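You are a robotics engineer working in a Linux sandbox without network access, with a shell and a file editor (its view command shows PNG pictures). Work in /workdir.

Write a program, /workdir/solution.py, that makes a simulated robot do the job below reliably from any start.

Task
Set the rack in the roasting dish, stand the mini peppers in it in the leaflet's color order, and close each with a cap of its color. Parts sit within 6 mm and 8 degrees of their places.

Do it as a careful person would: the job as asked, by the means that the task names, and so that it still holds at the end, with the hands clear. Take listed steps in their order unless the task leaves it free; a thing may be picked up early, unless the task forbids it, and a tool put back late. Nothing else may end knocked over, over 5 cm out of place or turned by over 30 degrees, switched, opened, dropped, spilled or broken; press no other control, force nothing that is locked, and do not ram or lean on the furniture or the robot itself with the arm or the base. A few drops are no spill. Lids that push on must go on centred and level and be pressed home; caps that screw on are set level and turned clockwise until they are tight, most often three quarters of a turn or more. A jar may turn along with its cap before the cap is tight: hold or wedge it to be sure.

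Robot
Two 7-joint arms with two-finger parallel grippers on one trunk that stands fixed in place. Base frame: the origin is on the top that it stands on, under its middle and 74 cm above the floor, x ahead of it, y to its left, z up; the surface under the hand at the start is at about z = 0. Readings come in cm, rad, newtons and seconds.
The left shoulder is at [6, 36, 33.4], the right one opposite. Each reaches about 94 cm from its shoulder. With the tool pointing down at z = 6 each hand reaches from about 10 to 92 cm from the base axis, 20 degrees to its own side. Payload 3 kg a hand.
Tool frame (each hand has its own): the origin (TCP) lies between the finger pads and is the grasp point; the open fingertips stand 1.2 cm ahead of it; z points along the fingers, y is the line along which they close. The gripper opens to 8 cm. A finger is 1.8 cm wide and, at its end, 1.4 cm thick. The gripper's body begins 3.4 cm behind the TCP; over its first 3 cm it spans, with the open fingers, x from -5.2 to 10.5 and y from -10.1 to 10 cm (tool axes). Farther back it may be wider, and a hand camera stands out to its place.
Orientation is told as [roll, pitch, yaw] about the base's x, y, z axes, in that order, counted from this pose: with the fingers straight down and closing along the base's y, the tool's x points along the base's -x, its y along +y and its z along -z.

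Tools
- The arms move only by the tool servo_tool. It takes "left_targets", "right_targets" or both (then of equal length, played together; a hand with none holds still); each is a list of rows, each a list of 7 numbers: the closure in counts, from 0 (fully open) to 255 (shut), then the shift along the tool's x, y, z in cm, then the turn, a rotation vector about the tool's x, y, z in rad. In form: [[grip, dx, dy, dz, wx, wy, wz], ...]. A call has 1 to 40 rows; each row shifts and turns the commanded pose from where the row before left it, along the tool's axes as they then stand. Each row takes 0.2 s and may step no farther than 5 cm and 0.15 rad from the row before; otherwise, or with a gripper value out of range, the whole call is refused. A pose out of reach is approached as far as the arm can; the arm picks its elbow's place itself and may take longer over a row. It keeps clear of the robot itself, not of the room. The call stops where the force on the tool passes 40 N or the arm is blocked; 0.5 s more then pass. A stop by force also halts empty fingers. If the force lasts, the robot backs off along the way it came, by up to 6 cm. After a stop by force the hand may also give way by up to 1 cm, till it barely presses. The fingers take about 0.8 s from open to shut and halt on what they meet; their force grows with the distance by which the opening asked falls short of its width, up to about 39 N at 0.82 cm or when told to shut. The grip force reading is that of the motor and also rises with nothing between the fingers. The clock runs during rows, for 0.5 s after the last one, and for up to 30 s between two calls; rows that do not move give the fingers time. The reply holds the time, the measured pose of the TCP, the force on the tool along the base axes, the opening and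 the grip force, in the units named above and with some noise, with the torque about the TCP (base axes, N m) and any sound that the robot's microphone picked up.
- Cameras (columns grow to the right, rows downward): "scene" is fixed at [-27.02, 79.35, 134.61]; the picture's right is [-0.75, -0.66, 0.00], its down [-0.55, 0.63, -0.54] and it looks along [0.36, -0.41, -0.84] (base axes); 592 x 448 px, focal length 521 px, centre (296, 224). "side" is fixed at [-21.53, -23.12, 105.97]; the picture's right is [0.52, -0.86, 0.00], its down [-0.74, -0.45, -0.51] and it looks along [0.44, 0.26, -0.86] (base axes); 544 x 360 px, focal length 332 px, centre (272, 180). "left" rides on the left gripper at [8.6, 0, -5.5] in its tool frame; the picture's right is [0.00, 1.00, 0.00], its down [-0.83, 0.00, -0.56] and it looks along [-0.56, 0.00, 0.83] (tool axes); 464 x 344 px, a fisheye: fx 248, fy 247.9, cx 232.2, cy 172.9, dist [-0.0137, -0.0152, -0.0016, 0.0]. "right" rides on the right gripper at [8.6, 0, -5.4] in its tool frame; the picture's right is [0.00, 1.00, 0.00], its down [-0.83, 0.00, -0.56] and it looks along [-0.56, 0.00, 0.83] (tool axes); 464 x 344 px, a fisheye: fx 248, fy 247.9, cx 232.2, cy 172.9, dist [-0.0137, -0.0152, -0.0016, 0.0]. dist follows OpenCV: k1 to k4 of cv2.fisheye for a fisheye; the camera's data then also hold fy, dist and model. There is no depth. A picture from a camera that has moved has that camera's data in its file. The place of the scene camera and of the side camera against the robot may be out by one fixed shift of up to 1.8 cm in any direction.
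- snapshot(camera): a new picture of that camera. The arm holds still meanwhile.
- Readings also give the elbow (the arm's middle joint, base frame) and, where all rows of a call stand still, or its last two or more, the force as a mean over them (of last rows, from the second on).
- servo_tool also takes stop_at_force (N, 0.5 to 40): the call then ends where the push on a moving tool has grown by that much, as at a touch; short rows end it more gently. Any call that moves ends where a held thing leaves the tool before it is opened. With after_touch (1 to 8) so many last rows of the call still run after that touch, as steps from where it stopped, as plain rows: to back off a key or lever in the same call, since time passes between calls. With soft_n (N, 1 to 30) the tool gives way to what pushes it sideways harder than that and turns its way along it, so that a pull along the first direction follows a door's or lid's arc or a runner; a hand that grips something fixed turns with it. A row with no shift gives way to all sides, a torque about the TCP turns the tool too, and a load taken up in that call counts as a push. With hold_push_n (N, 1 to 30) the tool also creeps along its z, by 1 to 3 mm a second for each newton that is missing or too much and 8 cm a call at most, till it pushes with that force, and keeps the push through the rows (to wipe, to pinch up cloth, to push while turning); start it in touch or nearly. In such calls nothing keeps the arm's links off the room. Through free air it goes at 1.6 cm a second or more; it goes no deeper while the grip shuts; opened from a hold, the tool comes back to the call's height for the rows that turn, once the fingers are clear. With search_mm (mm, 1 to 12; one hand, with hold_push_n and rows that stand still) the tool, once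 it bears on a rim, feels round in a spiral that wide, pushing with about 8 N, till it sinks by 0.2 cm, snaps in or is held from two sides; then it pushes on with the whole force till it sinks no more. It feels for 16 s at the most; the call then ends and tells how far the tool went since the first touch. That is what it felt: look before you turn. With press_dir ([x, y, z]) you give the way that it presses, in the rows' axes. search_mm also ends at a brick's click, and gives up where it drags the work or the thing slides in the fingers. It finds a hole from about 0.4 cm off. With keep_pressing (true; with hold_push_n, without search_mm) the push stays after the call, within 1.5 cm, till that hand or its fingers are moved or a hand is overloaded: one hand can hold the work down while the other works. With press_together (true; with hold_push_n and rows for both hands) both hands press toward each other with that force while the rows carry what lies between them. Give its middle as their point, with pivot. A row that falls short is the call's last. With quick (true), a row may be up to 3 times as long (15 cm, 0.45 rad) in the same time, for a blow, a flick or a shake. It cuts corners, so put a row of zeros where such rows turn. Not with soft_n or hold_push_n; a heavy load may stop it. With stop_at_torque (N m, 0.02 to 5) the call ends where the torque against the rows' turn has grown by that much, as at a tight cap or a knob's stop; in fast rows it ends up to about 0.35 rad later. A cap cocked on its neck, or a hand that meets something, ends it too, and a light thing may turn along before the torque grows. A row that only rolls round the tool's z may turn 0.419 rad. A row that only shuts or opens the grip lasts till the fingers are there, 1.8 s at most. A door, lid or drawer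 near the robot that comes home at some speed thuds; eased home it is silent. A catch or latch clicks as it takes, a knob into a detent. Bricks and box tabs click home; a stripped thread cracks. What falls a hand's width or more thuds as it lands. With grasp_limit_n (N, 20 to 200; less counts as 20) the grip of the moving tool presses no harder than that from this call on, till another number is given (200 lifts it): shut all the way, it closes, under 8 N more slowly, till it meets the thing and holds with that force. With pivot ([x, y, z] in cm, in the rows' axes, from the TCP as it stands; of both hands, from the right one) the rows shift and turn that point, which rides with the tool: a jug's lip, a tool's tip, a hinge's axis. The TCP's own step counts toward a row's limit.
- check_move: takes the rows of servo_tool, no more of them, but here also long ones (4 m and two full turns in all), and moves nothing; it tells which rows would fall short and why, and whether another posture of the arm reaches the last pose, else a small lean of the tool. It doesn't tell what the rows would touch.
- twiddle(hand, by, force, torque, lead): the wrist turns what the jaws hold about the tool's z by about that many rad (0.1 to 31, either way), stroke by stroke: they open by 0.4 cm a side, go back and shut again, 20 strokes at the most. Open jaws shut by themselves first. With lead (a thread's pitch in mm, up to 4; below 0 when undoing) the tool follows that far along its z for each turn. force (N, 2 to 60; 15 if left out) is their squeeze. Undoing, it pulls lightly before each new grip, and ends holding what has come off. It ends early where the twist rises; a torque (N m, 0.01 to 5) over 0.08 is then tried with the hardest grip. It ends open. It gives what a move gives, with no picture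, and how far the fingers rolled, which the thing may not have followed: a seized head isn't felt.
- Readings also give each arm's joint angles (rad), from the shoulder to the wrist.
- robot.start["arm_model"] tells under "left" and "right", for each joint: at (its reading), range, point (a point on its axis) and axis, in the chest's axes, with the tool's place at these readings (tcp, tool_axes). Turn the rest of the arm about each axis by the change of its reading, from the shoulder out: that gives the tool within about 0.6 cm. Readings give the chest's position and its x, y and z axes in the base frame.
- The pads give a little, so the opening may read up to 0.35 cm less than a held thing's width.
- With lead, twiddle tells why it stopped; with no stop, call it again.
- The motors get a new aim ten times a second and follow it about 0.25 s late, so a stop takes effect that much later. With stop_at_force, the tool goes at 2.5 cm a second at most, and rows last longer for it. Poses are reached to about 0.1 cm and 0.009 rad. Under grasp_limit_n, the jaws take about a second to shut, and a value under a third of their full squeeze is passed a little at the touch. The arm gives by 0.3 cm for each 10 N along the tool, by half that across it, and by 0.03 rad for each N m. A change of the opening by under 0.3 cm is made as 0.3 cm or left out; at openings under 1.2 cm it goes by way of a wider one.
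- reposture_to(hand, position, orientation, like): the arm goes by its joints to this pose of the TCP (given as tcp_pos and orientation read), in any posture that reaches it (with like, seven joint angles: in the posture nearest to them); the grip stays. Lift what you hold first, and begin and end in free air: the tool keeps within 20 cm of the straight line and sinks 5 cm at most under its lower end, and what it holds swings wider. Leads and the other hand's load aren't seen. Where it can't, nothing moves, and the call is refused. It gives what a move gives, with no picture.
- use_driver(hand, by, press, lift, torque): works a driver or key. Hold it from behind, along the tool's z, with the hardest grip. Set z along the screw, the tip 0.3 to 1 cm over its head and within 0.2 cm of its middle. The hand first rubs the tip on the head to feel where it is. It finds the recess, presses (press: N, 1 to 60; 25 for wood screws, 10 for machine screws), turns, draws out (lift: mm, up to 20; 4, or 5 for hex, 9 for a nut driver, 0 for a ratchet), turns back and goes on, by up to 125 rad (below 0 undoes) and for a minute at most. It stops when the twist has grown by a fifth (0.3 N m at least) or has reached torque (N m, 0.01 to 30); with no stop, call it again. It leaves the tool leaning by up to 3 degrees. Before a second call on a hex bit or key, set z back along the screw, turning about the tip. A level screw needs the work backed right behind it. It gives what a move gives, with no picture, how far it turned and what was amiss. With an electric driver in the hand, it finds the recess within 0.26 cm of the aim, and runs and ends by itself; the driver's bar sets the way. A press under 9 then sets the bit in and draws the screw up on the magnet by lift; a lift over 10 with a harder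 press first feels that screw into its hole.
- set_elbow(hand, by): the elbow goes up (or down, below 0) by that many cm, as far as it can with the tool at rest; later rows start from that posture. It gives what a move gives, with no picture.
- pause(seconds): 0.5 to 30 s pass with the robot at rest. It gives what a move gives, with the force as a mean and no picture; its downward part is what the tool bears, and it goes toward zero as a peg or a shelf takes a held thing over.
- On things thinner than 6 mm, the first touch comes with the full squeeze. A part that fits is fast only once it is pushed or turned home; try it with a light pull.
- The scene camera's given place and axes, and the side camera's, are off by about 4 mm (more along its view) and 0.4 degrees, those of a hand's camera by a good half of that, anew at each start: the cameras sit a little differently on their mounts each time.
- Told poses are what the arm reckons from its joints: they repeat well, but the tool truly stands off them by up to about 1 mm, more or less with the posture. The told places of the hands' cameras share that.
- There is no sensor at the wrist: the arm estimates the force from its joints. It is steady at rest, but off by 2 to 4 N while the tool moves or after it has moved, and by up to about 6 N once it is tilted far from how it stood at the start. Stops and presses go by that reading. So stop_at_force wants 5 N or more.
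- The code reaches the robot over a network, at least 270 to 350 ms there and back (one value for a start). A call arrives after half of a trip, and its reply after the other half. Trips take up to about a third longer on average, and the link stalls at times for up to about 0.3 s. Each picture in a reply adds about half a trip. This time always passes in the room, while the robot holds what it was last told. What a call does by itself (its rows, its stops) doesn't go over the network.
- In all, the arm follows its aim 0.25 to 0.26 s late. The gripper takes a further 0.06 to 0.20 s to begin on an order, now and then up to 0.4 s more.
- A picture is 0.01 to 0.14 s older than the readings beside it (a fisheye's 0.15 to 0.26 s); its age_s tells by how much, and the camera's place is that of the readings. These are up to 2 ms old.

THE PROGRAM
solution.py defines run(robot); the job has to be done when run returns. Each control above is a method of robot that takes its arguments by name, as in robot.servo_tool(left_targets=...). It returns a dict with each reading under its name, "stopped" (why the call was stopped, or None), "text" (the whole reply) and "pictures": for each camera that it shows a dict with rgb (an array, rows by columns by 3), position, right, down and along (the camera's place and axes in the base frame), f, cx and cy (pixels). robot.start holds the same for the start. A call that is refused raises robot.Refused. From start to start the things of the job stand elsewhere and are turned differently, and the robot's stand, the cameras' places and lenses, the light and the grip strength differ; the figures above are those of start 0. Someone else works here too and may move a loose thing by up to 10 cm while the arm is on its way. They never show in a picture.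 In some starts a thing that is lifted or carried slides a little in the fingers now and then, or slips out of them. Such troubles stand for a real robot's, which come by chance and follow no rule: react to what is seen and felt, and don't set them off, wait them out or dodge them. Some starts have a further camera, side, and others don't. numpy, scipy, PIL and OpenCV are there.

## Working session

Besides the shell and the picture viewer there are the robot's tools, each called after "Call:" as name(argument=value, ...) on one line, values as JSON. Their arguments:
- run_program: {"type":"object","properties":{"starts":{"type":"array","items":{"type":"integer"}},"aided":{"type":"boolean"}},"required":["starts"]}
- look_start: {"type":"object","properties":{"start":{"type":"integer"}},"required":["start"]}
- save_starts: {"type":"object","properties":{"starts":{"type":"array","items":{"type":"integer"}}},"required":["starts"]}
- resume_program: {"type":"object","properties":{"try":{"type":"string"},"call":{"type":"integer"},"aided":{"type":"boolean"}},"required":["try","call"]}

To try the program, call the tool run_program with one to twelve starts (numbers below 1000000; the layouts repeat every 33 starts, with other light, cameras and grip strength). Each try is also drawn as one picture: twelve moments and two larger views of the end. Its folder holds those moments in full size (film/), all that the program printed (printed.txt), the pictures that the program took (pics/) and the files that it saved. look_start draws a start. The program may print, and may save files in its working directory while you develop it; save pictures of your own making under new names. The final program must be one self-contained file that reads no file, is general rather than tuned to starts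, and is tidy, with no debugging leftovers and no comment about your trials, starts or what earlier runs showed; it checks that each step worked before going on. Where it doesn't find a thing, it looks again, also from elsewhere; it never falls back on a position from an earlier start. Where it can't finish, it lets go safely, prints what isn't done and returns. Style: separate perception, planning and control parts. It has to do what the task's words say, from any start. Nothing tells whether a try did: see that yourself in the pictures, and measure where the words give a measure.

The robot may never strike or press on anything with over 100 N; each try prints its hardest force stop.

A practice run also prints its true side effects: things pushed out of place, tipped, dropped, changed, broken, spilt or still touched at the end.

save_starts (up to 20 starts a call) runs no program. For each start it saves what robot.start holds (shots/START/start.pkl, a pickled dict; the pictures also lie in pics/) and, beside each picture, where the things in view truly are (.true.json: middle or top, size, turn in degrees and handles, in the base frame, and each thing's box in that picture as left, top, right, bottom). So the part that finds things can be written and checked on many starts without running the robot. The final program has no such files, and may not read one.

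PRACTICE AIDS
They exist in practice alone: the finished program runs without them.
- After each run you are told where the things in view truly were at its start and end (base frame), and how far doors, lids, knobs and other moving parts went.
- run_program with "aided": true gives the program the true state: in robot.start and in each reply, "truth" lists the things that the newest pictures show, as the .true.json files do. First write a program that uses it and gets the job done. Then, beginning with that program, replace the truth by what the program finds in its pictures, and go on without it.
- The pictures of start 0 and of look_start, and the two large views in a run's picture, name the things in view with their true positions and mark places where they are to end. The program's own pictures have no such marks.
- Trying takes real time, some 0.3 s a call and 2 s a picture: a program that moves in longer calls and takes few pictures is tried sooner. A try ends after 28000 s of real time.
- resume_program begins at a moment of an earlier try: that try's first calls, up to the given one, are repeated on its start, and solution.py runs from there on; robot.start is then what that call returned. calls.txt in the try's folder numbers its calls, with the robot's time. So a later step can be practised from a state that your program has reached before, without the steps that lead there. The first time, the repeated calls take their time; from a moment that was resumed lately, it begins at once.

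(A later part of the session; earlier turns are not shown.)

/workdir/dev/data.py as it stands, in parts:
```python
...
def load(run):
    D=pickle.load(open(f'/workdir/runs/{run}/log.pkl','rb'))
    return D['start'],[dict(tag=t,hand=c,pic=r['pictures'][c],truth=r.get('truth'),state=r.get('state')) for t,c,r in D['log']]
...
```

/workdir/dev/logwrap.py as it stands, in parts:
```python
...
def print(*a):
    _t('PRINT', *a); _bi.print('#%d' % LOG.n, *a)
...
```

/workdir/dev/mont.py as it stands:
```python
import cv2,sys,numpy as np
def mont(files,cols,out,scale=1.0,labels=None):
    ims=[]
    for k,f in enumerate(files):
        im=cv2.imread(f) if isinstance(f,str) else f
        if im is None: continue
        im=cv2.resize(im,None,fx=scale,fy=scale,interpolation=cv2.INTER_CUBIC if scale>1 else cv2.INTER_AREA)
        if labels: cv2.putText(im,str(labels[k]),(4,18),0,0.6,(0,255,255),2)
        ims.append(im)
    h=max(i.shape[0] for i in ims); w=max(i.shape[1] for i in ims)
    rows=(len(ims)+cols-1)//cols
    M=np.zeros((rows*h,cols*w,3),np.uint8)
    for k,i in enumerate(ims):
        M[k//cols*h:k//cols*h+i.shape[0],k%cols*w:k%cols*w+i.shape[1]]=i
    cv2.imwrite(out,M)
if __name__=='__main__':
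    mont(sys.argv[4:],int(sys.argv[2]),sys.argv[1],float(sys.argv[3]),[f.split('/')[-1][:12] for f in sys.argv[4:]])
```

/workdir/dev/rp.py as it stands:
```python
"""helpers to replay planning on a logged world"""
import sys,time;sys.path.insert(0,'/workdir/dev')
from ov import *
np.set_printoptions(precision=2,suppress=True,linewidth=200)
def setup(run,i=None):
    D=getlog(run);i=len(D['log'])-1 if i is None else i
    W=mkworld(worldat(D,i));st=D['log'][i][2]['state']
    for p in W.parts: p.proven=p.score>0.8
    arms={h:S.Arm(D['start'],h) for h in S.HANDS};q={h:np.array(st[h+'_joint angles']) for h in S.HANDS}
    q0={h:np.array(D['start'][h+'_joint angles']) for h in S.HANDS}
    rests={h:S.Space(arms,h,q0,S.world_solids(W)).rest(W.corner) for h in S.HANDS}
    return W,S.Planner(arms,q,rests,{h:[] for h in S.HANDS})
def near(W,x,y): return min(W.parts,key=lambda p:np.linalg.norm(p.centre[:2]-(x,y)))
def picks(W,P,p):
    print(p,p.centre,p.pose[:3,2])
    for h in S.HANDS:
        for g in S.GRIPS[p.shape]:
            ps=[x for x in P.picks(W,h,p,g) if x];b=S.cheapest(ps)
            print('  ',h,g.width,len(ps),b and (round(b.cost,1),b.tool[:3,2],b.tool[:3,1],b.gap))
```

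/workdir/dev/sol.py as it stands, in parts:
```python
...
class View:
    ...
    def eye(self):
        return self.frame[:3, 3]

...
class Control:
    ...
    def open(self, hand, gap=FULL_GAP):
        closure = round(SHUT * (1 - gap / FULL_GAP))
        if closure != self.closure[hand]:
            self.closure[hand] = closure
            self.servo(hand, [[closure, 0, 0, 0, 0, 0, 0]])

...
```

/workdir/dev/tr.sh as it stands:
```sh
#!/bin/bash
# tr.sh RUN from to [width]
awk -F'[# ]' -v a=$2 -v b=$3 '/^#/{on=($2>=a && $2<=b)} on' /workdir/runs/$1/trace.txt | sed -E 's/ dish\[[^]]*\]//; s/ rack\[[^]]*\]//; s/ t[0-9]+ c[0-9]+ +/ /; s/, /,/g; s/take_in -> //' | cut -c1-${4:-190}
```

Call:
run_program(starts=[17,2,3,5,7,8,9,10], aided=true)

```text
start 17: the program ran to its end; ended at 969 s after 472 calls; force stops 4, the hardest at 40 N; side effects: none; picture: runs/016_start17/film.png
truly, at the start (base frame, cm): cream roasting dish middle [26.3, 19.6, 1.7], turned -94.0 degrees; steel pepper rack middle [23.0, 60.3, 2.5], turned -93.0 degrees; red mini pepper middle [66.6, -25.8, 2.3], turned 155.0 degrees; red pepper cap middle [46.9, 54.6, 2.9], turned -90.0 degrees; yellow mini pepper middle [32.4, -12.6, 3.8], turned -84.0 degrees; yellow pepper cap middle [39.0, 46.9, 2.9], turned -50.0 degrees; green mini pepper middle [31.4, -39.4, 3.8], turned 56.0 degrees; green pepper cap middle [38.5, 76.4, 2.1], turned -148.0 degrees; orange mini pepper middle [29.2, -16.6, 3.3], turned -102.0 degrees; orange pepper cap middle [46.9, 62.4, 2.9], turned 30.0 degrees; orange mini pepper middle [33.2, -21.1, 3.8], turned -44.0 degrees; orange pepper cap middle [52.8, 46.8, 2.1], turned 109.0 degrees; green mini pepper middle [18.8, -10.1, 3.8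], turned 49.0 degrees; green pepper cap middle [39.0, 54.6, 2.9], turned 110.0 degrees; yellow mini pepper middle [19.6, -36.1, 3.8], turned 52.0 degrees; yellow pepper cap middle [48.3, 76.0, 2.4], turned -131.0 degrees
truly, at the end (base frame, cm): cream roasting dish middle [26.3, 19.6, 1.7], turned -94.0 degrees; steel pepper rack middle [26.3, 19.6, 2.9], turned -94.0 degrees; red mini pepper middle [21.3, 8.1, 3.2], turned 69.0 degrees; red pepper cap middle [31.5, 31.4, 7.3], turned -164.0 degrees; yellow mini pepper middle [21.7, 15.9, 3.2], turned -50.0 degrees; yellow pepper cap middle [21.7, 15.9, 7.3], turned 161.0 degrees; green mini pepper middle [22.2, 23.9, 3.2], turned 26.0 degrees; green pepper cap middle [22.2, 24.0, 7.3], turned 75.0 degrees; orange mini pepper middle [29.9, 7.3, 3.2], turned 10.0 degrees; orange pepper cap middle [22.7, 31.8, 7.3], turned -56.0 degrees; orange mini pepper middle [22.9, 31.8, 3.2], turned -50.0 degrees; orange pepper cap middle [29.8, 7.3, 7.3], turned -31.0 degrees; green mini pepper middle [30.3, 15.4, 3.2], turned 15.0 degrees; green pepper cap middle [30.2, 15.3, 7.3], turned -19.0 degrees; yellow mini pepper middle [30.9, 23.4, 3.2], turned 89.0 degrees; yellow pepper cap middle [30.9, 23.3, 7.3], turned -40.0 degrees
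#110 Trying again: the right arm found no free way.
#142 Trying again: the yellow pepper could not be set down there.
#190 Trying again: the orange pepper slipped out of the fingers.
#207 Trying again: the orange pepper could not be set down there.
#274 Trying again: the red pepper could not be set down there.
#472 The job is done.
cpu 116 pics 116 t 968.5

start 2: the program ran to its end; ended at 727 s after 358 calls; force stops 0; side effects: none; picture: runs/016_start2/film.png
truly, at the start (base frame, cm): cream roasting dish middle [31.3, 24.8, 1.7], turned -89.0 degrees; steel pepper rack middle [28.4, 65.9, 2.5], turned -90.0 degrees; red mini pepper middle [15.9, -18.1, 2.8], turned -175.0 degrees; red pepper cap middle [53.8, 59.4, 2.9], turned -87.0 degrees; yellow mini pepper middle [34.4, -1.9, 3.8], turned -97.0 degrees; yellow pepper cap middle [46.3, 51.3, 2.9], turned -47.0 degrees; green mini pepper middle [31.7, -32.2, 3.8], turned -70.0 degrees; green pepper cap middle [48.9, 75.8, 2.9], turned -85.0 degrees; orange mini pepper middle [24.4, -16.3, 3.8], turned 10.0 degrees; orange pepper cap middle [56.9, 70.0, 2.9], turned -90.0 degrees; orange mini pepper middle [34.0, -13.8, 3.8], turned 9.0 degrees; orange pepper cap middle [54.2, 51.7, 2.9], turned 73.0 degrees; green mini pepper middle [23.1, -5.0, 3.8], turned 20.0 degrees; green pepper cap middle [45.9, 59.1, 2.9], turned 113.0 degrees; yellow mini pepper middle [22.6, -40.8, 2.3], turned 175.0 degrees; yellow pepper cap middle [58.7, 78.1, 2.3], turned 62.0 degrees
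truly, at the end (base frame, cm): cream roasting dish middle [31.3, 24.8, 1.7], turned -89.0 degrees; steel pepper rack middle [31.4, 24.9, 2.9], turned -89.0 degrees; red mini pepper middle [35.4, 36.8, 3.2], turned -160.0 degrees; red pepper cap middle [35.2, 36.8, 7.3], turned -132.0 degrees; yellow mini pepper middle [27.1, 20.6, 3.2], turned -70.0 degrees; yellow pepper cap middle [26.9, 20.6, 7.3], turned -86.0 degrees; green mini pepper middle [26.9, 28.8, 3.2], turned 129.0 degrees; green pepper cap middle [35.6, 20.8, 7.3], turned -159.0 degrees; orange mini pepper middle [26.8, 36.8, 3.2], turned 23.0 degrees; orange pepper cap middle [35.6, 12.8, 7.3], turned 140.0 degrees; orange mini pepper middle [35.8, 12.9, 3.2], turned 43.0 degrees; orange pepper cap middle [26.7, 36.7, 7.3], turned 15.0 degrees; green mini pepper middle [35.7, 20.9, 3.2], turned 33.0 degrees; green pepper cap middle [26.8, 28.8, 7.3], turned 124.0 degrees; yellow mini pepper middle [35.5, 28.8, 3.2], turned -59.0 degrees; yellow pepper cap middle [35.5, 28.7, 7.3], turned 171.0 degrees
#358 The job is done.
cpu 91 pics 88 t 727.3

start 3: the program ran to its end; ended at 824 s after 392 calls; force stops 5, the hardest at 40 N; side effects: none; picture: runs/016_start3/film.png
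truly, at the start (base frame, cm): cream roasting dish middle [30.3, 18.4, 1.7], turned -83.0 degrees; steel pepper rack middle [28.5, 63.0, 2.5], turned -92.0 degrees; red mini pepper middle [24.7, -22.2, 3.8], turned -7.0 degrees; red pepper cap middle [54.0, 54.9, 2.9], turned -86.0 degrees; yellow mini pepper middle [28.8, -10.1, 3.8], turned 171.0 degrees; yellow pepper cap middle [46.6, 46.7, 2.9], turned -46.0 degrees; green mini pepper middle [44.2, -38.7, 2.3], turned 66.0 degrees; green pepper cap middle [44.8, 73.3, 2.9], turned -128.0 degrees; orange mini pepper middle [17.0, -24.9, 2.8], turned -12.0 degrees; orange pepper cap middle [53.5, 62.6, 2.9], turned 34.0 degrees; orange mini pepper middle [33.6, -19.7, 3.8], turned 10.0 degrees; orange pepper cap middle [54.5, 47.2, 2.9], turned 74.0 degrees; green mini pepper middle [16.4, -11.4, 2.8], turned -80.0 degrees; green pepper cap middle [46.1, 54.4, 2.9], turned 114.0 degrees; yellow mini pepper middle [20.8, -37.1, 3.8], turned -79.0 degrees; yellow pepper cap middle [52.8, 76.7, 2.3], turned 114.0 degrees
truly, at the end (base frame, cm): cream roasting dish middle [30.3, 18.4, 1.7], turned -83.0 degrees; steel pepper rack middle [30.3, 18.3, 2.9], turned -83.0 degrees; red mini pepper middle [33.0, 31.0, 3.2], turned -23.0 degrees; red pepper cap middle [27.4, 5.8, 7.3], turned -114.0 degrees; yellow mini pepper middle [34.2, 22.8, 3.2], turned -160.0 degrees; yellow pepper cap middle [26.4, 13.8, 7.3], turned -87.0 degrees; green mini pepper middle [35.1, 14.8, 3.2], turned 145.0 degrees; green pepper cap middle [35.1, 14.9, 7.3], turned -164.0 degrees; orange mini pepper middle [36.0, 7.2, 3.2], turned -64.0 degrees; orange pepper cap middle [24.6, 29.9, 7.3], turned -23.0 degrees; orange mini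 pepper middle [24.6, 29.8, 3.2], turned -5.0 degrees; orange pepper cap middle [36.1, 7.4, 7.3], turned -69.0 degrees; green mini pepper middle [25.4, 21.9, 3.2], turned -143.0 degrees; green pepper cap middle [25.5, 21.9, 7.3], turned 35.0 degrees; yellow mini pepper middle [26.4, 13.6, 3.2], turned -74.0 degrees; yellow pepper cap middle [34.3, 22.8, 7.3], turned 131.0 degrees
#76 Trying again: the green pepper could not be set down there.
#250 Trying again: the left arm found no free way.
#392 The job is done.
cpu 87 pics 96 t 823.9

start 5: the program ran to its end; ended at 40 s after 20 calls; force stops 0; side effects: none; picture: runs/016_start5/film.png
truly, at the start (base frame, cm): cream roasting dish middle [26.9, 23.0, 1.7], turned -92.0 degrees; steel pepper rack middle [22.0, 65.8, 2.5], turned -80.0 degrees; red mini pepper middle [11.7, -17.8, 2.8], turned 164.0 degrees; red pepper cap middle [47.7, 59.6, 2.9], turned -89.0 degrees; yellow mini pepper middle [28.0, -4.6, 3.8], turned -64.0 degrees; yellow pepper cap middle [39.3, 48.3, 2.9], turned -4.0 degrees; green mini pepper middle [31.4, -30.0, 3.8], turned 83.0 degrees; green pepper cap middle [38.6, 79.3, 2.9], turned 74.0 degrees; orange mini pepper middle [19.7, -11.6, 3.8], turned 7.0 degrees; orange pepper cap middle [47.6, 67.4, 2.9], turned 31.0 degrees; orange mini pepper middle [28.2, -12.6, 3.8], turned 11.0 degrees; orange pepper cap middle [49.7, 51.9, 2.9], turned 136.0 degrees; green mini pepper middle [10.9, -3.9, 2.8], turned -27.0 degrees; green pepper cap middle [39.8, 59.5, 2.9], turned 111.0 degrees; yellow mini pepper middle [18.2, -32.2, 3.8], turned -39.0 degrees; yellow pepper cap middle [50.2, 78.7, 2.9], turned 125.0 degrees
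truly, at the end (base frame, cm): cream roasting dish middle [26.9, 23.0, 1.7], turned -92.0 degrees; steel pepper rack middle [22.0, 65.8, 2.5], turned -80.0 degrees; red mini pepper middle [11.7, -17.8, 2.8], turned 164.0 degrees; red pepper cap middle [47.7, 59.6, 2.9], turned -89.0 degrees; yellow mini pepper middle [28.0, -4.6, 3.8], turned -64.0 degrees; yellow pepper cap middle [39.3, 48.3, 2.9], turned -4.0 degrees; green mini pepper middle [31.4, -30.0, 3.8], turned 83.0 degrees; green pepper cap middle [38.6, 79.3, 2.9], turned 74.0 degrees; orange mini pepper middle [19.7, -11.6, 3.8], turned 7.0 degrees; orange pepper cap middle [47.6, 67.4, 2.9], turned 31.0 degrees; orange mini pepper middle [28.2, -12.6, 3.8], turned 11.0 degrees; orange pepper cap middle [49.7, 51.9, 2.9], turned 136.0 degrees; green mini pepper middle [10.9, -3.9, 2.8], turned -27.0 degrees; green pepper cap middle [39.8, 59.5, 2.9], turned 111.0 degrees; yellow mini pepper middle [18.2, -32.2, 3.8], turned -39.0 degrees; yellow pepper cap middle [50.2, 78.7, 2.9], turned 125.0 degrees
#19 Giving up: the leaflet's colour order can't be read.
#20 Not in place: the rack, all peppers, all caps.
cpu 8 pics 7 t 39.5

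start 7: the program ran to its end; ended at 970 s after 483 calls; force stops 0; side effects: none; picture: runs/016_start7/film.png
truly, at the start (base frame, cm): cream roasting dish middle [31.6, 22.9, 1.7], turned -92.0 degrees; steel pepper rack middle [27.4, 66.5, 2.5], turned -85.0 degrees; red mini pepper middle [23.9, -13.4, 3.8], turned -57.0 degrees; red pepper cap middle [51.9, 59.6, 2.9], turned -90.0 degrees; yellow mini pepper middle [38.1, -4.6, 3.8], turned 91.0 degrees; yellow pepper cap middle [47.6, 52.2, 2.9], turned 166.0 degrees; green mini pepper middle [45.5, -30.6, 2.3], turned -82.0 degrees; green pepper cap middle [44.0, 75.2, 2.9], turned -10.0 degrees; orange mini pepper middle [14.8, -22.1, 2.3], turned -79.0 degrees; orange pepper cap middle [55.6, 66.4, 2.9], turned -99.0 degrees; orange mini pepper middle [34.7, -15.0, 3.8], turned 10.0 degrees; orange pepper cap middle [57.8, 50.9, 2.1], turned 38.0 degrees; green mini pepper middle [18.9, -4.8, 2.8], turned -17.0 degrees; green pepper cap middle [44.0, 59.6, 2.9], turned 110.0 degrees; yellow mini pepper middle [31.2, -32.5, 3.8], turned 19.0 degrees; yellow pepper cap middle [57.5, 81.2, 2.1], turned -117.0 degrees
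truly, at the end (base frame, cm): cream roasting dish middle [31.6, 22.9, 1.7], turned -92.0 degrees; steel pepper rack middle [31.7, 22.6, 2.9], turned -92.0 degrees; red mini pepper middle [36.2, 34.8, 3.2], turned -2.0 degrees; red pepper cap middle [51.9, 59.6, 2.9], turned -90.0 degrees; yellow mini pepper middle [27.1, 19.0, 3.2], turned 33.0 degrees; yellow pepper cap middle [35.9, 26.7, 7.3], turned 102.0 degrees; green mini pepper middle [35.8, 18.7, 3.2], turned 132.0 degrees; green pepper cap middle [44.0, 75.2, 2.9], turned -10.0 degrees; orange mini pepper middle [35.7, 10.6, 3.5], turned -73.0 degrees; orange pepper cap middle [27.7, 35.1, 7.3], turned 144.0 degrees; orange mini pepper middle [27.7, 35.0, 3.2], turned -34.0 degrees; orange pepper cap middle [57.8, 50.9, 2.1], turned 38.0 degrees; green mini pepper middle [48.2, -17.1, 2.3], turned 162.0 degrees; green pepper cap middle [31.3, -14.5, 2.9], turned -9.0 degrees; yellow mini pepper middle [36.0, 26.7, 3.2], turned 152.0 degrees; yellow pepper cap middle [27.0, 19.1, 7.3], turned -68.0 degrees
#72 Trying again: a finger touched something on its way to the green pepper.
#164 Trying again: the green pepper could not be set down there.
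#218 Trying again: the orange pepper could not be set down there.
#255 Trying again: a finger touched something on its way to the orange cap.
#344 Trying again: the green cap could not be set down there.
#483 Not in place: orange cap 1, green cap 2, red cap 5, green cap 7.
cpu 97 pics 119 t 970.2

start 8: the program ran to its end; ended at 39 s after 17 calls; force stops 0; side effects: none; picture: runs/016_start8/film.png
truly, at the start (base frame, cm): cream roasting dish middle [32.4, 17.9, 1.7], turned -87.0 degrees; steel pepper rack middle [27.3, 62.3, 2.5], turned -88.0 degrees; red mini pepper middle [15.0, -16.5, 2.8], turned 53.0 degrees; red pepper cap middle [51.9, 54.6, 2.9], turned -90.0 degrees; yellow mini pepper middle [33.1, -8.3, 3.8], turned -36.0 degrees; yellow pepper cap middle [44.0, 46.9, 2.9], turned -50.0 degrees; green mini pepper middle [37.4, -36.5, 3.8], turned 72.0 degrees; green pepper cap middle [42.4, 71.9, 2.9], turned -24.0 degrees; orange mini pepper middle [24.6, -23.5, 3.8], turned -173.0 degrees; orange pepper cap middle [54.1, 62.1, 2.9], turned 156.0 degrees; orange mini pepper middle [33.5, -18.1, 3.8], turned 11.0 degrees; orange pepper cap middle [54.6, 44.1, 2.9], turned -100.0 degrees; green mini pepper middle [21.7, -7.9, 3.8], turned -15.0 degrees; green pepper cap middle [44.0, 54.6, 2.9], turned 110.0 degrees; yellow mini pepper middle [22.6, -37.8, 3.8], turned -63.0 degrees; yellow pepper cap middle [51.2, 73.0, 2.9], turned 27.0 degrees
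truly, at the end (base frame, cm): cream roasting dish middle [32.4, 17.9, 1.7], turned -87.0 degrees; steel pepper rack middle [27.3, 62.3, 2.5], turned -88.0 degrees; red mini pepper middle [15.0, -16.5, 2.8], turned 53.0 degrees; red pepper cap middle [51.9, 54.6, 2.9], turned -90.0 degrees; yellow mini pepper middle [33.1, -8.3, 3.8], turned -36.0 degrees; yellow pepper cap middle [44.0, 46.9, 2.9], turned -50.0 degrees; green mini pepper middle [37.4, -36.5, 3.8], turned 72.0 degrees; green pepper cap middle [42.4, 71.9, 2.9], turned -24.0 degrees; orange mini pepper middle [24.6, -23.5, 3.8], turned -173.0 degrees; orange pepper cap middle [54.1, 62.1, 2.9], turned 156.0 degrees; orange mini pepper middle [33.5, -18.1, 3.8], turned 11.0 degrees; orange pepper cap middle [54.6, 44.1, 2.9], turned -100.0 degrees; green mini pepper middle [21.7, -7.9, 3.8], turned -15.0 degrees; green pepper cap middle [44.0, 54.6, 2.9], turned 110.0 degrees; yellow mini pepper middle [22.6, -37.8, 3.8], turned -63.0 degrees; yellow pepper cap middle [51.2, 73.0, 2.9], turned 27.0 degrees
#16 Giving up: the leaflet's colour order can't be read.
#17 Not in place: the rack, all peppers, all caps.
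cpu 7 pics 6 t 38.6

start 9: the program ran to its end; ended at 703 s after 337 calls; force stops 0; side effects: none; picture: runs/016_start9/film.png
truly, at the start (base frame, cm): cream roasting dish middle [32.5, 18.3, 1.7], turned -87.0 degrees; steel pepper rack middle [27.9, 57.6, 2.5], turned -93.0 degrees; red mini pepper middle [24.7, -18.5, 3.8], turned -90.0 degrees; red pepper cap middle [57.8, 54.0, 2.1], turned -12.0 degrees; yellow mini pepper middle [35.8, -6.9, 3.8], turned -98.0 degrees; yellow pepper cap middle [42.7, 45.5, 2.9], turned -63.0 degrees; green mini pepper middle [25.7, -26.3, 3.8], turned 84.0 degrees; green pepper cap middle [46.5, 73.1, 2.9], turned -160.0 degrees; orange mini pepper middle [16.0, -17.8, 2.8], turned -97.0 degrees; orange pepper cap middle [52.0, 62.4, 2.9], turned 30.0 degrees; orange mini pepper middle [40.2, -19.3, 2.8], turned 81.0 degrees; orange pepper cap middle [54.8, 44.7, 2.9], turned -121.0 degrees; green mini pepper middle [20.2, -7.8, 3.8], turned 165.0 degrees; green pepper cap middle [46.3, 53.8, 2.9], turned -71.0 degrees; yellow mini pepper middle [32.0, -36.6, 3.8], turned 77.0 degrees; yellow pepper cap middle [55.4, 76.1, 2.3], turned -78.0 degrees
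truly, at the end (base frame, cm): cream roasting dish middle [32.5, 18.3, 1.7], turned -87.0 degrees; steel pepper rack middle [32.4, 18.2, 2.9], turned -87.0 degrees; red mini pepper middle [28.7, 5.8, 3.2], turned -70.0 degrees; red pepper cap middle [28.7, 5.8, 7.3], turned -117.0 degrees; yellow mini pepper middle [28.3, 13.8, 3.2], turned -23.0 degrees; yellow pepper cap middle [36.7, 22.3, 7.3], turned -155.0 degrees; green mini pepper middle [28.0, 21.9, 3.2], turned 10.0 degrees; green pepper cap middle [28.0, 21.9, 7.3], turned 176.0 degrees; orange mini pepper middle [37.5, 6.6, 3.2], turned 164.0 degrees; orange pepper cap middle [27.5, 29.9, 7.3], turned 58.0 degrees; orange mini pepper middle [27.6, 30.0, 3.2], turned 88.0 degrees; orange pepper cap middle [37.5, 6.5, 7.3], turned 134.0 degrees; green mini pepper middle [37.0, 14.4, 3.2], turned -160.0 degrees; green pepper cap middle [37.0, 14.3, 7.3], turned -163.0 degrees; yellow mini pepper middle [36.6, 22.2, 3.2], turned 88.0 degrees; yellow pepper cap middle [28.3, 14.0, 7.3], turned -115.0 degrees
#337 The job is done.
cpu 84 pics 89 t 703.2

start 10: the program ran to its end; ended at 713 s after 339 calls; force stops 12, the hardest at 76 N; side effects: none; picture: runs/016_start10/film.png
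truly, at the start (base frame, cm): cream roasting dish middle [30.3, 19.2, 1.7], turned -86.0 degrees; steel pepper rack middle [27.7, 63.3, 2.5], turned -93.0 degrees; red mini pepper middle [15.1, -26.7, 2.8], turned -178.0 degrees; red pepper cap middle [52.0, 54.6, 2.9], turned -90.0 degrees; yellow mini pepper middle [38.5, -9.0, 3.8], turned -15.0 degrees; yellow pepper cap middle [44.0, 46.9, 2.9], turned -50.0 degrees; green mini pepper middle [38.4, -41.2, 2.8], turned -120.0 degrees; green pepper cap middle [48.1, 76.1, 2.3], turned -23.0 degrees; orange mini pepper middle [24.7, -22.6, 3.8], turned 14.0 degrees; orange pepper cap middle [55.5, 61.9, 2.9], turned 164.0 degrees; orange mini pepper middle [33.7, -18.6, 3.8], turned 8.0 degrees; orange pepper cap middle [55.3, 43.5, 2.9], turned 166.0 degrees; green mini pepper middle [14.9, -11.7, 2.8], turned 1.0 degrees; green pepper cap middle [44.0, 54.6, 2.9], turned 110.0 degrees; yellow mini pepper middle [22.6, -36.5, 3.8], turned 13.0 degrees; yellow pepper cap middle [57.6, 70.2, 2.3], turned -165.0 degrees
truly, at the end (base frame, cm): cream roasting dish middle [30.3, 19.2, 1.7], turned -86.0 degrees; steel pepper rack middle [30.1, 19.0, 2.9], turned -86.0 degrees; red mini pepper middle [26.5, 7.0, 3.2], turned 79.0 degrees; red pepper cap middle [26.5, 6.9, 7.3], turned -73.0 degrees; yellow mini pepper middle [34.3, 23.4, 3.2], turned -93.0 degrees; yellow pepper cap middle [34.5, 23.3, 7.3], turned -123.0 degrees; green mini pepper middle [25.7, 22.6, 3.2], turned -41.0 degrees; green pepper cap middle [25.9, 22.8, 7.3], turned 20.0 degrees; orange mini pepper middle [25.3, 30.6, 3.2], turned -52.0 degrees; orange pepper cap middle [35.1, 7.3, 7.3], turned 80.0 degrees; orange mini pepper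 middle [35.0, 7.3, 3.2], turned 4.0 degrees; orange pepper cap middle [25.4, 30.5, 7.3], turned 89.0 degrees; green mini pepper middle [34.7, 15.5, 3.2], turned 50.0 degrees; green pepper cap middle [34.9, 15.5, 7.3], turned 7.0 degrees; yellow mini pepper middle [26.3, 14.9, 3.2], turned -88.0 degrees; yellow pepper cap middle [26.4, 14.8, 7.3], turned -43.0 degrees
#225 Trying again: no steady way to take the red cap was found.
#312 Trying again: the left arm found no free way.
#339 The job is done.
cpu 75 pics 80 t 712.8
```

```bash
cd /workdir && for r in 016_start17 016_start3 016_start10; do echo == $r; grep -h "STOP\|REFUSED" runs/$r/trace.txt | grep -v "as much as was asked" | sed -E 's/ t[0-9]+ c[0-9]+ +/ /; s/, /,/g' | cut -c1-230; done
```

```text
== 016_start17
#102 REFUSED reposture_to right [19.9,-36.0,14.8] [2.07,0.8,-1.8,2.94,0.6,1.5,-0.62] it found no way there; nothing moved
#104 REFUSED reposture_to right [19.9,-36.0,14.8] [2.07,0.8,-1.8,2.94,0.6,1.5,-0.62] it found no way there; nothing moved
#106 REFUSED reposture_to right [19.9,-36.0,14.8] [2.07,0.8,-1.8,2.94,0.6,1.5,-0.62] it found no way there; nothing moved
#108 REFUSED reposture_to right [19.9,-36.0,14.8] [2.07,0.8,-1.8,2.94,0.6,1.5,-0.62] it found no way there; nothing moved
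#110 REFUSED reposture_to right [19.9,-36.0,14.8] [2.07,0.8,-1.8,2.94,0.6,1.5,-0.62] it found no way there; nothing moved
#189 repos left [30.24,-14.15,12.92] gap 2.51 F [-1.2,-3.7,-0.2]  dq[0.5,0.1,-0.1,-0.0,-1.5,-0.6,2.3] STOP stopped (left hand): the held thing left the tool; the commanded pose is now the measured one
#238 repos right [59.11,-30.63,19.96] gap 6.0 F [-1.8,0.0,-0.4]  dq[-0.5,-0.6,0.4,0.0,-0.1,0.7,-0.2] STOP stopped (right hand): the force on the tool passed its limit at 40 N (the readings are from after the stop); the commanded p
#239 repos right [59.21,-30.54,19.61] gap 6.0 F [-3.7,-1.1,2.8]  dq[-0.5,-0.6,0.4,0.0,-0.1,0.6,-0.2] STOP stopped (right hand): the force on the tool passed its limit at 40 N (the readings are from after the stop); the commanded p
#240 repos right [59.5,-30.29,18.85] gap 6.0 F [-1.0,0.5,0.3]  dq[-0.5,-0.6,0.4,0.1,-0.1,0.6,-0.2] STOP stopped (right hand): the force on the tool passed its limit at 40 N (the readings are from after the stop); the commanded pos
#241 repos right [59.8,-29.94,17.66] gap 6.0 F [-1.3,0.6,-0.8]  dq[-0.5,-0.5,0.3,0.1,-0.1,0.5,-0.2] STOP stopped (right hand): the force on the tool passed its limit at 40 N (the readings are from after the stop); the commanded po
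#247 servo right [65.88,-25.35,3.12] gap 5.0 F [-1.7,1.2,0.9] {'grasp_limit_n': 20}  STOP stopped in row 1 (right hand): the held thing left the tool; the commanded pose is now the measured one
#270 REFUSED reposture_to left [4.7,-7.0,56.3] [0.87,-0.51,0.2,2.26,1.27,1.67,-2.01] it found no way there; nothing moved
== 016_start3
#66 repos right [46.46,-36.53,13.4] gap 6.03 F [1.8,0.3,1.1]   STOP stopped (right hand): the arm was blocked; the commanded pose is now the measured one
#246 repos left [59.35,65.29,19.46] gap 4.44 F [-5.4,0.1,-3.0]  dq[-0.5,0.6,-0.1,-0.3,-0.0,-0.1,-0.4] STOP stopped (left hand): the force on the tool passed its limit at 40 N (the readings are from after the stop); the commanded p
#247 repos left [59.29,64.42,19.92] gap 4.44 F [-3.8,-0.8,-0.9]  dq[-0.4,0.6,-0.2,-0.2,0.1,-0.3,-0.4] STOP stopped (left hand): the force on the tool passed its limit at 40 N (the readings are from after the stop); the commanded p
#248 repos left [59.36,62.65,22.0] gap 4.44 F [-3.6,-0.1,-4.2]  dq[-0.3,0.3,0.1,-0.1,-0.1,0.0,-0.2] STOP stopped (left hand): the force on the tool passed its limit at 40 N (the readings are from after the stop); the commanded pos
#249 repos left [59.37,61.26,22.57] gap 4.44 F [-2.8,0.2,-1.8]  dq[-0.5,0.4,-0.1,-0.3,-0.1,-0.3,-0.4] STOP stopped (left hand): the force on the tool passed its limit at 40 N (the readings are from after the stop); the commanded p
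#250 repos left [59.4,59.97,23.03] gap 4.44 F [-1.8,0.4,-1.9]  dq[-0.4,0.5,-0.2,-0.2,-0.1,-0.2,-0.3] STOP stopped (left hand): the force on the tool passed its limit at 40 N (the readings are from after the stop); the commanded po
== 016_start10
#191 REFUSED reposture_to left [25.3,30.7,16.2] [-1.51,0.9,1.8,2.81,-0.79,1.64,0.44] it found no way there; nothing moved
#308 repos left [60.32,48.52,24.47] gap 5.75 F [0.2,0.4,1.9]  dq[0.2,-0.3,0.1,0.1,0.1,0.1,-0.1] STOP stopped (left hand): the force on the tool passed its limit at 76 N (the readings are from after the stop); the commanded pose is
#309 repos left [60.37,48.57,24.54] gap 5.75 F [0.5,0.0,-0.5]  dq[0.2,-0.3,0.1,0.1,0.1,0.1,-0.1] STOP stopped (left hand): the force on the tool passed its limit at 40 N (the readings are from after the stop); the commanded pose i
#310 repos left [60.31,49.12,24.29] gap 5.75 F [-0.9,2.0,-1.7]  dq[0.2,-0.3,0.1,0.1,0.1,0.1,-0.1] STOP stopped (left hand): the force on the tool passed its limit at 46 N (the readings are from after the stop); the commanded pose 
#311 repos left [60.53,49.29,24.32] gap 5.75 F [0.3,0.4,0.2]  dq[0.2,-0.3,0.1,0.1,0.1,0.1,-0.1] STOP stopped (left hand): the force on the tool passed its limit at 42 N (the readings are from after the stop); the commanded pose is
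#312 repos left [60.54,49.32,24.3] gap 5.75 F [1.4,0.5,1.0]  dq[0.2,-0.3,0.1,0.1,0.1,0.1,-0.1] STOP stopped (left hand): the force on the tool passed its limit at 40 N (the readings are from after the stop); the commanded pose is 
#313 repos left [60.36,49.89,24.03] gap 5.75 F [-5.3,0.5,0.7]  dq[-0.1,-0.3,0.4,0.1,-0.1,0.0,0.5] STOP stopped (left hand): the force on the tool passed its limit at 40 N (the readings are from after the stop); the commanded pose 
#314 repos left [60.34,50.13,23.88] gap 5.75 F [-1.0,-0.7,1.1]  dq[-0.1,-0.3,0.4,0.1,-0.1,0.0,0.5] STOP stopped (left hand): the force on the tool passed its limit at 40 N (the readings are from after the stop); the commanded pose
#315 repos left [60.26,50.42,23.81] gap 5.75 F [0.2,0.2,-0.3]  dq[-0.2,-0.3,0.4,0.1,-0.1,0.0,0.5] STOP stopped (left hand): the force on the tool passed its limit at 40 N (the readings are from after the stop); the commanded pose 
#316 repos left [60.26,50.66,23.51] gap 5.75 F [1.7,0.2,0.1]  dq[-0.2,-0.3,0.4,0.1,-0.1,-0.0,0.5] STOP stopped (left hand): the force on the tool passed its limit at 40 N (the readings are from after the stop); the commanded pose 
#317 repos left [60.31,50.83,23.51] gap 5.75 F [0.5,0.6,0.6]  dq[-0.2,-0.3,0.4,0.1,-0.1,-0.0,0.4] STOP stopped (left hand): the force on the tool passed its limit at 40 N (the readings are from after the stop); the commanded pose 
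#318 repos left [60.27,50.87,23.46] gap 5.75 F [0.8,0.4,0.1]  dq[0.4,-0.3,-0.2,0.1,0.3,0.0,-0.8] STOP stopped (left hand): the force on the tool passed its limit at 40 N (the readings are from after the stop); the commanded pose i
#319 repos left [60.05,51.63,22.87] gap 5.75 F [0.1,-0.9,-0.4]  dq[0.4,-0.3,-0.2,0.1,0.3,0.0,-0.8] STOP stopped (left hand): the force on the tool passed its limit at 40 N (the readings are from after the stop); the commanded pose
```

```bash
cd /workdir && python3 - <<'E'
import cv2,numpy as np,glob
ims=[]
for s in (3,10,17):
    f=glob.glob(f'shots/{s}/pics/*scene.png')[0];im=cv2.imread(f);ims.append(im)
cv2.imwrite('view/a.png',np.hstack(ims))
E
dev/tr.sh 016_start10 303 309 150; dev/tr.sh 016_start17 234 238 150; dev/tr.sh 016_start3 243 246 150
```

```text
#303 servo left [26.4,6.79,7.36] gap 4.55 F [-0.2,0.5,-1.0] {'stop_at_force': 8.0}  STOP stopped in row 18 (left hand): the force on the tool changed 
#303 release red cap c[26.62,6.86,6.84] tilt0 s0.94 v1
#304 servo left [26.4,6.8,7.38] gap 5.75 F [-0.1,0.4,-1.1]   
#305 servo left [26.36,6.8,16.42] gap 5.75 F [0.8,-1.3,-1.2]   
#306 pic74 9P 8C
#306 next_move -> orange cap hole 0 cost 3.6
#307 repos left [52.13,22.98,45.83] gap 5.75 F [0.5,0.2,1.2]   
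#308 repos left [60.32,48.52,24.47] gap 5.75 F [0.2,0.4,1.9]  dq[0.2,-0.3,0.1,0.1,0.1,0.1,-0.1] STOP stopped (left hand): the force on the tool passed
#309 repos left [60.37,48.57,24.54] gap 5.75 F [0.5,0.0,-0.5]  dq[0.2,-0.3,0.1,0.1,0.1,0.1,-0.1] STOP stopped (left hand): the force on the tool passe
#234 servo left [29.73,7.44,4.76] gap 5.84 F [-0.2,-0.1,2.6]   
#235 servo left [29.7,7.45,13.75] gap 5.84 F [-1.5,-0.3,0.1]   
#236 pic62 8P 8C
#236 next_move -> red pepper hole None cost 13.4
#237 repos left [42.0,60.89,43.44] gap 5.84 F [-0.9,-1.3,-0.2]   
#238 repos right [59.11,-30.63,19.96] gap 6.0 F [-1.8,0.0,-0.4]  dq[-0.5,-0.6,0.4,0.0,-0.1,0.7,-0.2] STOP stopped (right hand): the force on the tool 
#243 servo left [52.76,76.65,2.25] gap 6.97 F [-2.7,-0.9,-2.0] {'stop_at_force': 8.0}  
#244 servo left [52.79,76.62,2.23] gap 4.44 F [-2.1,0.1,-2.3] {'grasp_limit_n': 20}  
#245 servo left [52.73,76.53,11.25] gap 4.44 F [-0.8,-0.9,-1.2]   
#245 plan_place -> left tcp[26.6,13.9,7.1] z[0.13,0.32,-0.94] cost2.9
#246 repos left [59.35,65.29,19.46] gap 4.44 F [-5.4,0.1,-3.0]  dq[-0.5,0.6,-0.1,-0.3,-0.0,-0.1,-0.4] STOP stopped (left hand): the force on the tool 
```

View /workdir/view/a.png

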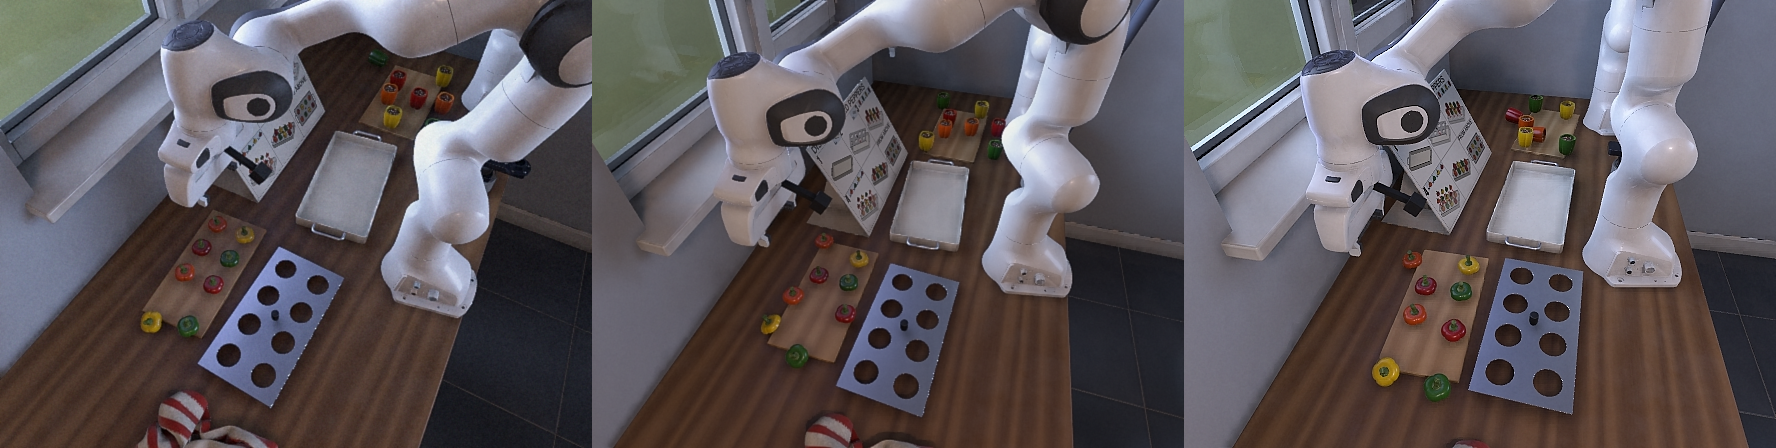

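```bash
cd /workdir && grep -n "^ *\(238\|241\)\b" runs/016_start17/calls.txt | cut -c1-400; head -c 600 runs/016_start17/calls.txt; ls runs/016_start17 | head; ls shots/3 shots/3/pics; cat dev/data.py | head -60
```

```text
238:238 499.9 s servo_tool
241:241 505.8 s servo_tool
1 2.2 s reposture_to
2 2.5 s snapshot
3 4.5 s reposture_to
4 6.5 s reposture_to
5 6.8 s snapshot
6 10.1 s reposture_to
7 10.4 s snapshot
8 18.0 s reposture_to
9 21.0 s reposture_to
10 21.3 s snapshot
11 24.5 s reposture_to
12 24.8 s snapshot
13 27.4 s reposture_to
14 27.7 s snapshot
15 30.5 s reposture_to
16 30.8 s snapshot
17 34.3 s reposture_to
18 36.8 s reposture_to
19 37.1 s snapshot
20 39.6 s reposture_to
21 39.9 s snapshot
22 42.8 s reposture_to
23 43.1 s snapshot
24 52.2 s reposture_to
25 54.4 s reposture_to
26 54.8 s snapshot
27 57.6 s reposture_to
28 57.9 s snapshot
29 60.3 s reposturcalls.txt
film
film.png
log.pkl
pics
printed.txt
solution.py
trace.txt
shots/3:
pics
start.pkl

shots/3/pics:
000_left.json
000_left.png
000_left.true.json
000_right.json
000_right.png
000_right.true.json
000_scene.json
000_scene.png
000_scene.true.json
000_side.json
000_side.png
000_side.true.json
import sys,pickle,glob,json,numpy as np,cv2
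sys.path.insert(0,'/workdir/dev')
from mont import mont
RUNS=['007_start4','007_start17']+['008_start%d'%i for i in (0,1,9,12,19,23,28,31)]
def load(run):
    D=pickle.load(open(f'/workdir/runs/{run}/log.pkl','rb'))
    return D['start'],[dict(tag=t,hand=c,pic=r['pictures'][c],truth=r.get('truth'),state=r.get('state')) for t,c,r in D['log']]
def truth(run):
    i=int(run.split('start')[1])%33;th={}
    for f in glob.glob(f'/workdir/shots/{i}/pics/*.true.json'):
        for t in json.load(open(f))['things']: th[(t['name'],tuple(t['centre']))]=t
    return list(th.values())
def bgr(p): return np.ascontiguousarray(p['rgb'][:,:,::-1])
import sol as S
def tool_of(st,h):
    return S.pose(st[h+'_tcp_pos'],S.Rotation.from_euler('xyz',st[h+'_orientation']).as_matrix()@S.TOOL_DOWN)
def views(run,mounts=None):
    s,L=load(run);V=[]
    for l in L:
        h=l['hand'];v=S.View(l['pic'],h,tool_of(l['state'],h),l['state'][h+'_finger_gap'],np.eye(4) if mounts is None else mounts[h])
        v.bgr=bgr(l['pic']);v.truth=l['truth'];v.tool=tool_of(l['state'],h);v.tag=l['tag'];V.append(v)
    return V
def tpose(run,name,z=0):
    t=[t for t in truth(run) if name in t['name']][0];return S.flat_pose(*t['centre'][:2],np.radians(t['yaw']),z)
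def bright(im): return cv2.convertScaleAbs(im,alpha=min(2.2,235/np.percentile(im,98)))
def dots(im,uv,col,sc=1,r=1):
    for p in uv.reshape(-1,2):
        if np.isfinite(p).all() and abs(p).max()<3000: cv2.circle(im,tuple((((p+0.5)*sc-0.5)*16).astype(int)),int(r*16),col,-1,cv2.LINE_AA,4)
```

```bash
cd /workdir && python3 - <<'E'
import cv2,numpy as np,json
a=cv2.imread('shots/3/pics/000_scene.png');b=cv2.imread('shots/3/pics/000_side.png')
print(b.shape);print(json.load(open('shots/3/pics/000_scene.json')));print(json.load(open('shots/3/pics/000_side.json')))
a=cv2.resize(a[:300,:300],None,fx=2.4,fy=2.4,interpolation=cv2.INTER_CUBIC);b=cv2.resize(b,None,fx=2,fy=2,interpolation=cv2.INTER_CUBIC)
cv2.imwrite('view/a.png',np.hstack([a,b]))
E
```

```text
(360, 544, 3)
{'position': [4.59, 97.75, 94.14], 'right': [-0.8853, -0.465, 0.0], 'down': [-0.3739, 0.7118, -0.5946], 'along': [0.2765, -0.5264, -0.804], 'f': 448.4, 'cx': 296.0, 'cy': 224.0, 'age_s': 0.024}
{'position': [-15.36, 45.12, 156.51], 'right': [-0.519, -0.8548, 0.0], 'down': [-0.8089, 0.4911, -0.3234], 'along': [0.2764, -0.1678, -0.9463], 'f': 494.5, 'cx': 272.0, 'cy': 180.0, 'age_s': 0.02}
```

View /workdir/view/a.png

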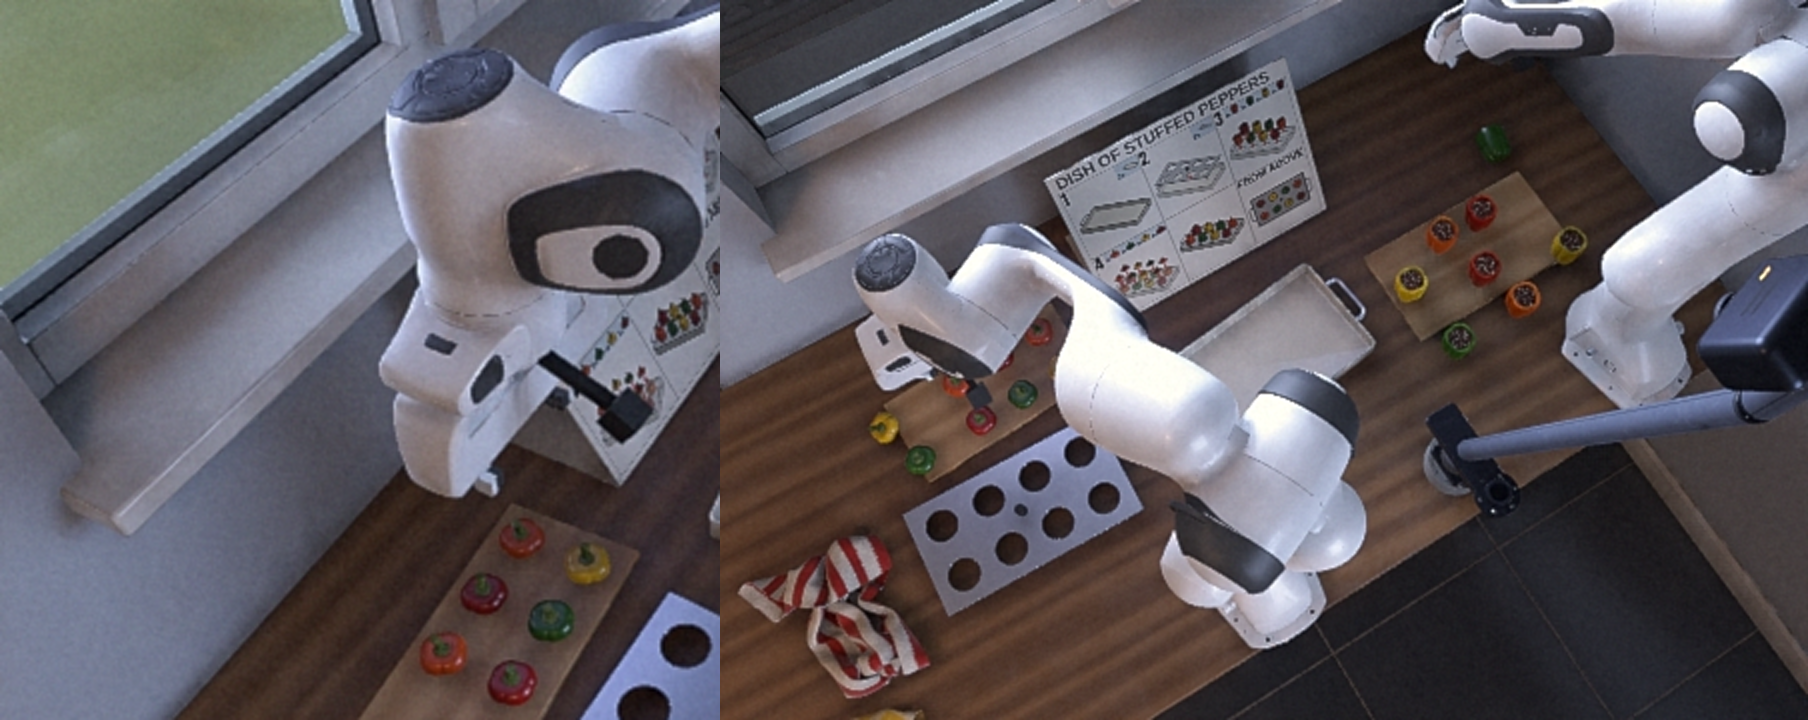

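```bash
cd /workdir && python3 - <<'E'
import numpy as np,json
np.set_printoptions(precision=1,suppress=True)
def ray(n,c,px):
    j=json.load(open(f'shots/{n}/pics/000_{c}.json'));d=np.array(j['along'])+(px[0]-j['cx'])/j['f']*np.array(j['right'])+(px[1]-j['cy'])/j['f']*np.array(j['down'])
    return np.array(j['position']),d/np.linalg.norm(d)
def tri(*rs):
    A=sum(np.eye(3)-np.outer(d,d) for p,d in rs);b=sum((np.eye(3)-np.outer(d,d))@p for p,d in rs);x=np.linalg.solve(A,b)
    return x,[round(float(np.linalg.norm(np.cross(x-p,d))),1) for p,d in rs]
for n,a,b in (('front top',(113,518),(778,268)),('front bottom',(127,533),(783,280)),('wall top',(62,490),(762,243))):
    print(n,tri(ray(3,'scene',np.array(a)/2.4),ray(3,'side',(np.array(b)-(720,0))/2)))
p,d=ray(3,'side',((722-720)/2,388/2));print('table edge',p-d*p[2]/d[2])
p,d=ray(3,'side',((1340-720)/2,0));print('sill far',[p+d*(z-p[2])/d[2] for z in (26,28,30)])
E
cd dev; python3 - <<'E'
from rp import *
for r in ('016_start3','016_start10','016_start17'):
    W,P=setup(r);print(r,W.corner)
E
python3 - <<'E'
import cv2,numpy as np,glob
ims=[cv2.resize(cv2.imread(f'/workdir/shots/{s}/pics/000_scene.png'),None,fx=0.52,fy=0.52,interpolation=cv2.INTER_AREA) for s in (0,1,2,4,5,6,7,8,9,11,12,13,14,15,16,18,19,20)]
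cv2.imwrite('/workdir/view/a.png',np.vstack([np.hstack(ims[i:i+6]) for i in (0,6,12)]))
E
```

```text
front top (array([69.9, 74.1, 27.5]), [0.2, 0.2])
front bottom (array([68.4, 74.4, 26.8]), [0.1, 0.1])
wall top (array([74.1, 74.4, 28.7]), [0.0, 0.0])
table edge [72.8 96.6  0. ]
sill far [array([ 68.3, -19.8,  26. ]), array([ 67. , -18.8,  28. ]), array([ 65.7, -17.8,  30. ])]
016_start3 [ 73.61 -58.29]
016_start10 [ 72.75 -58.06]
016_start17 [ 67.85 -57.83]
```

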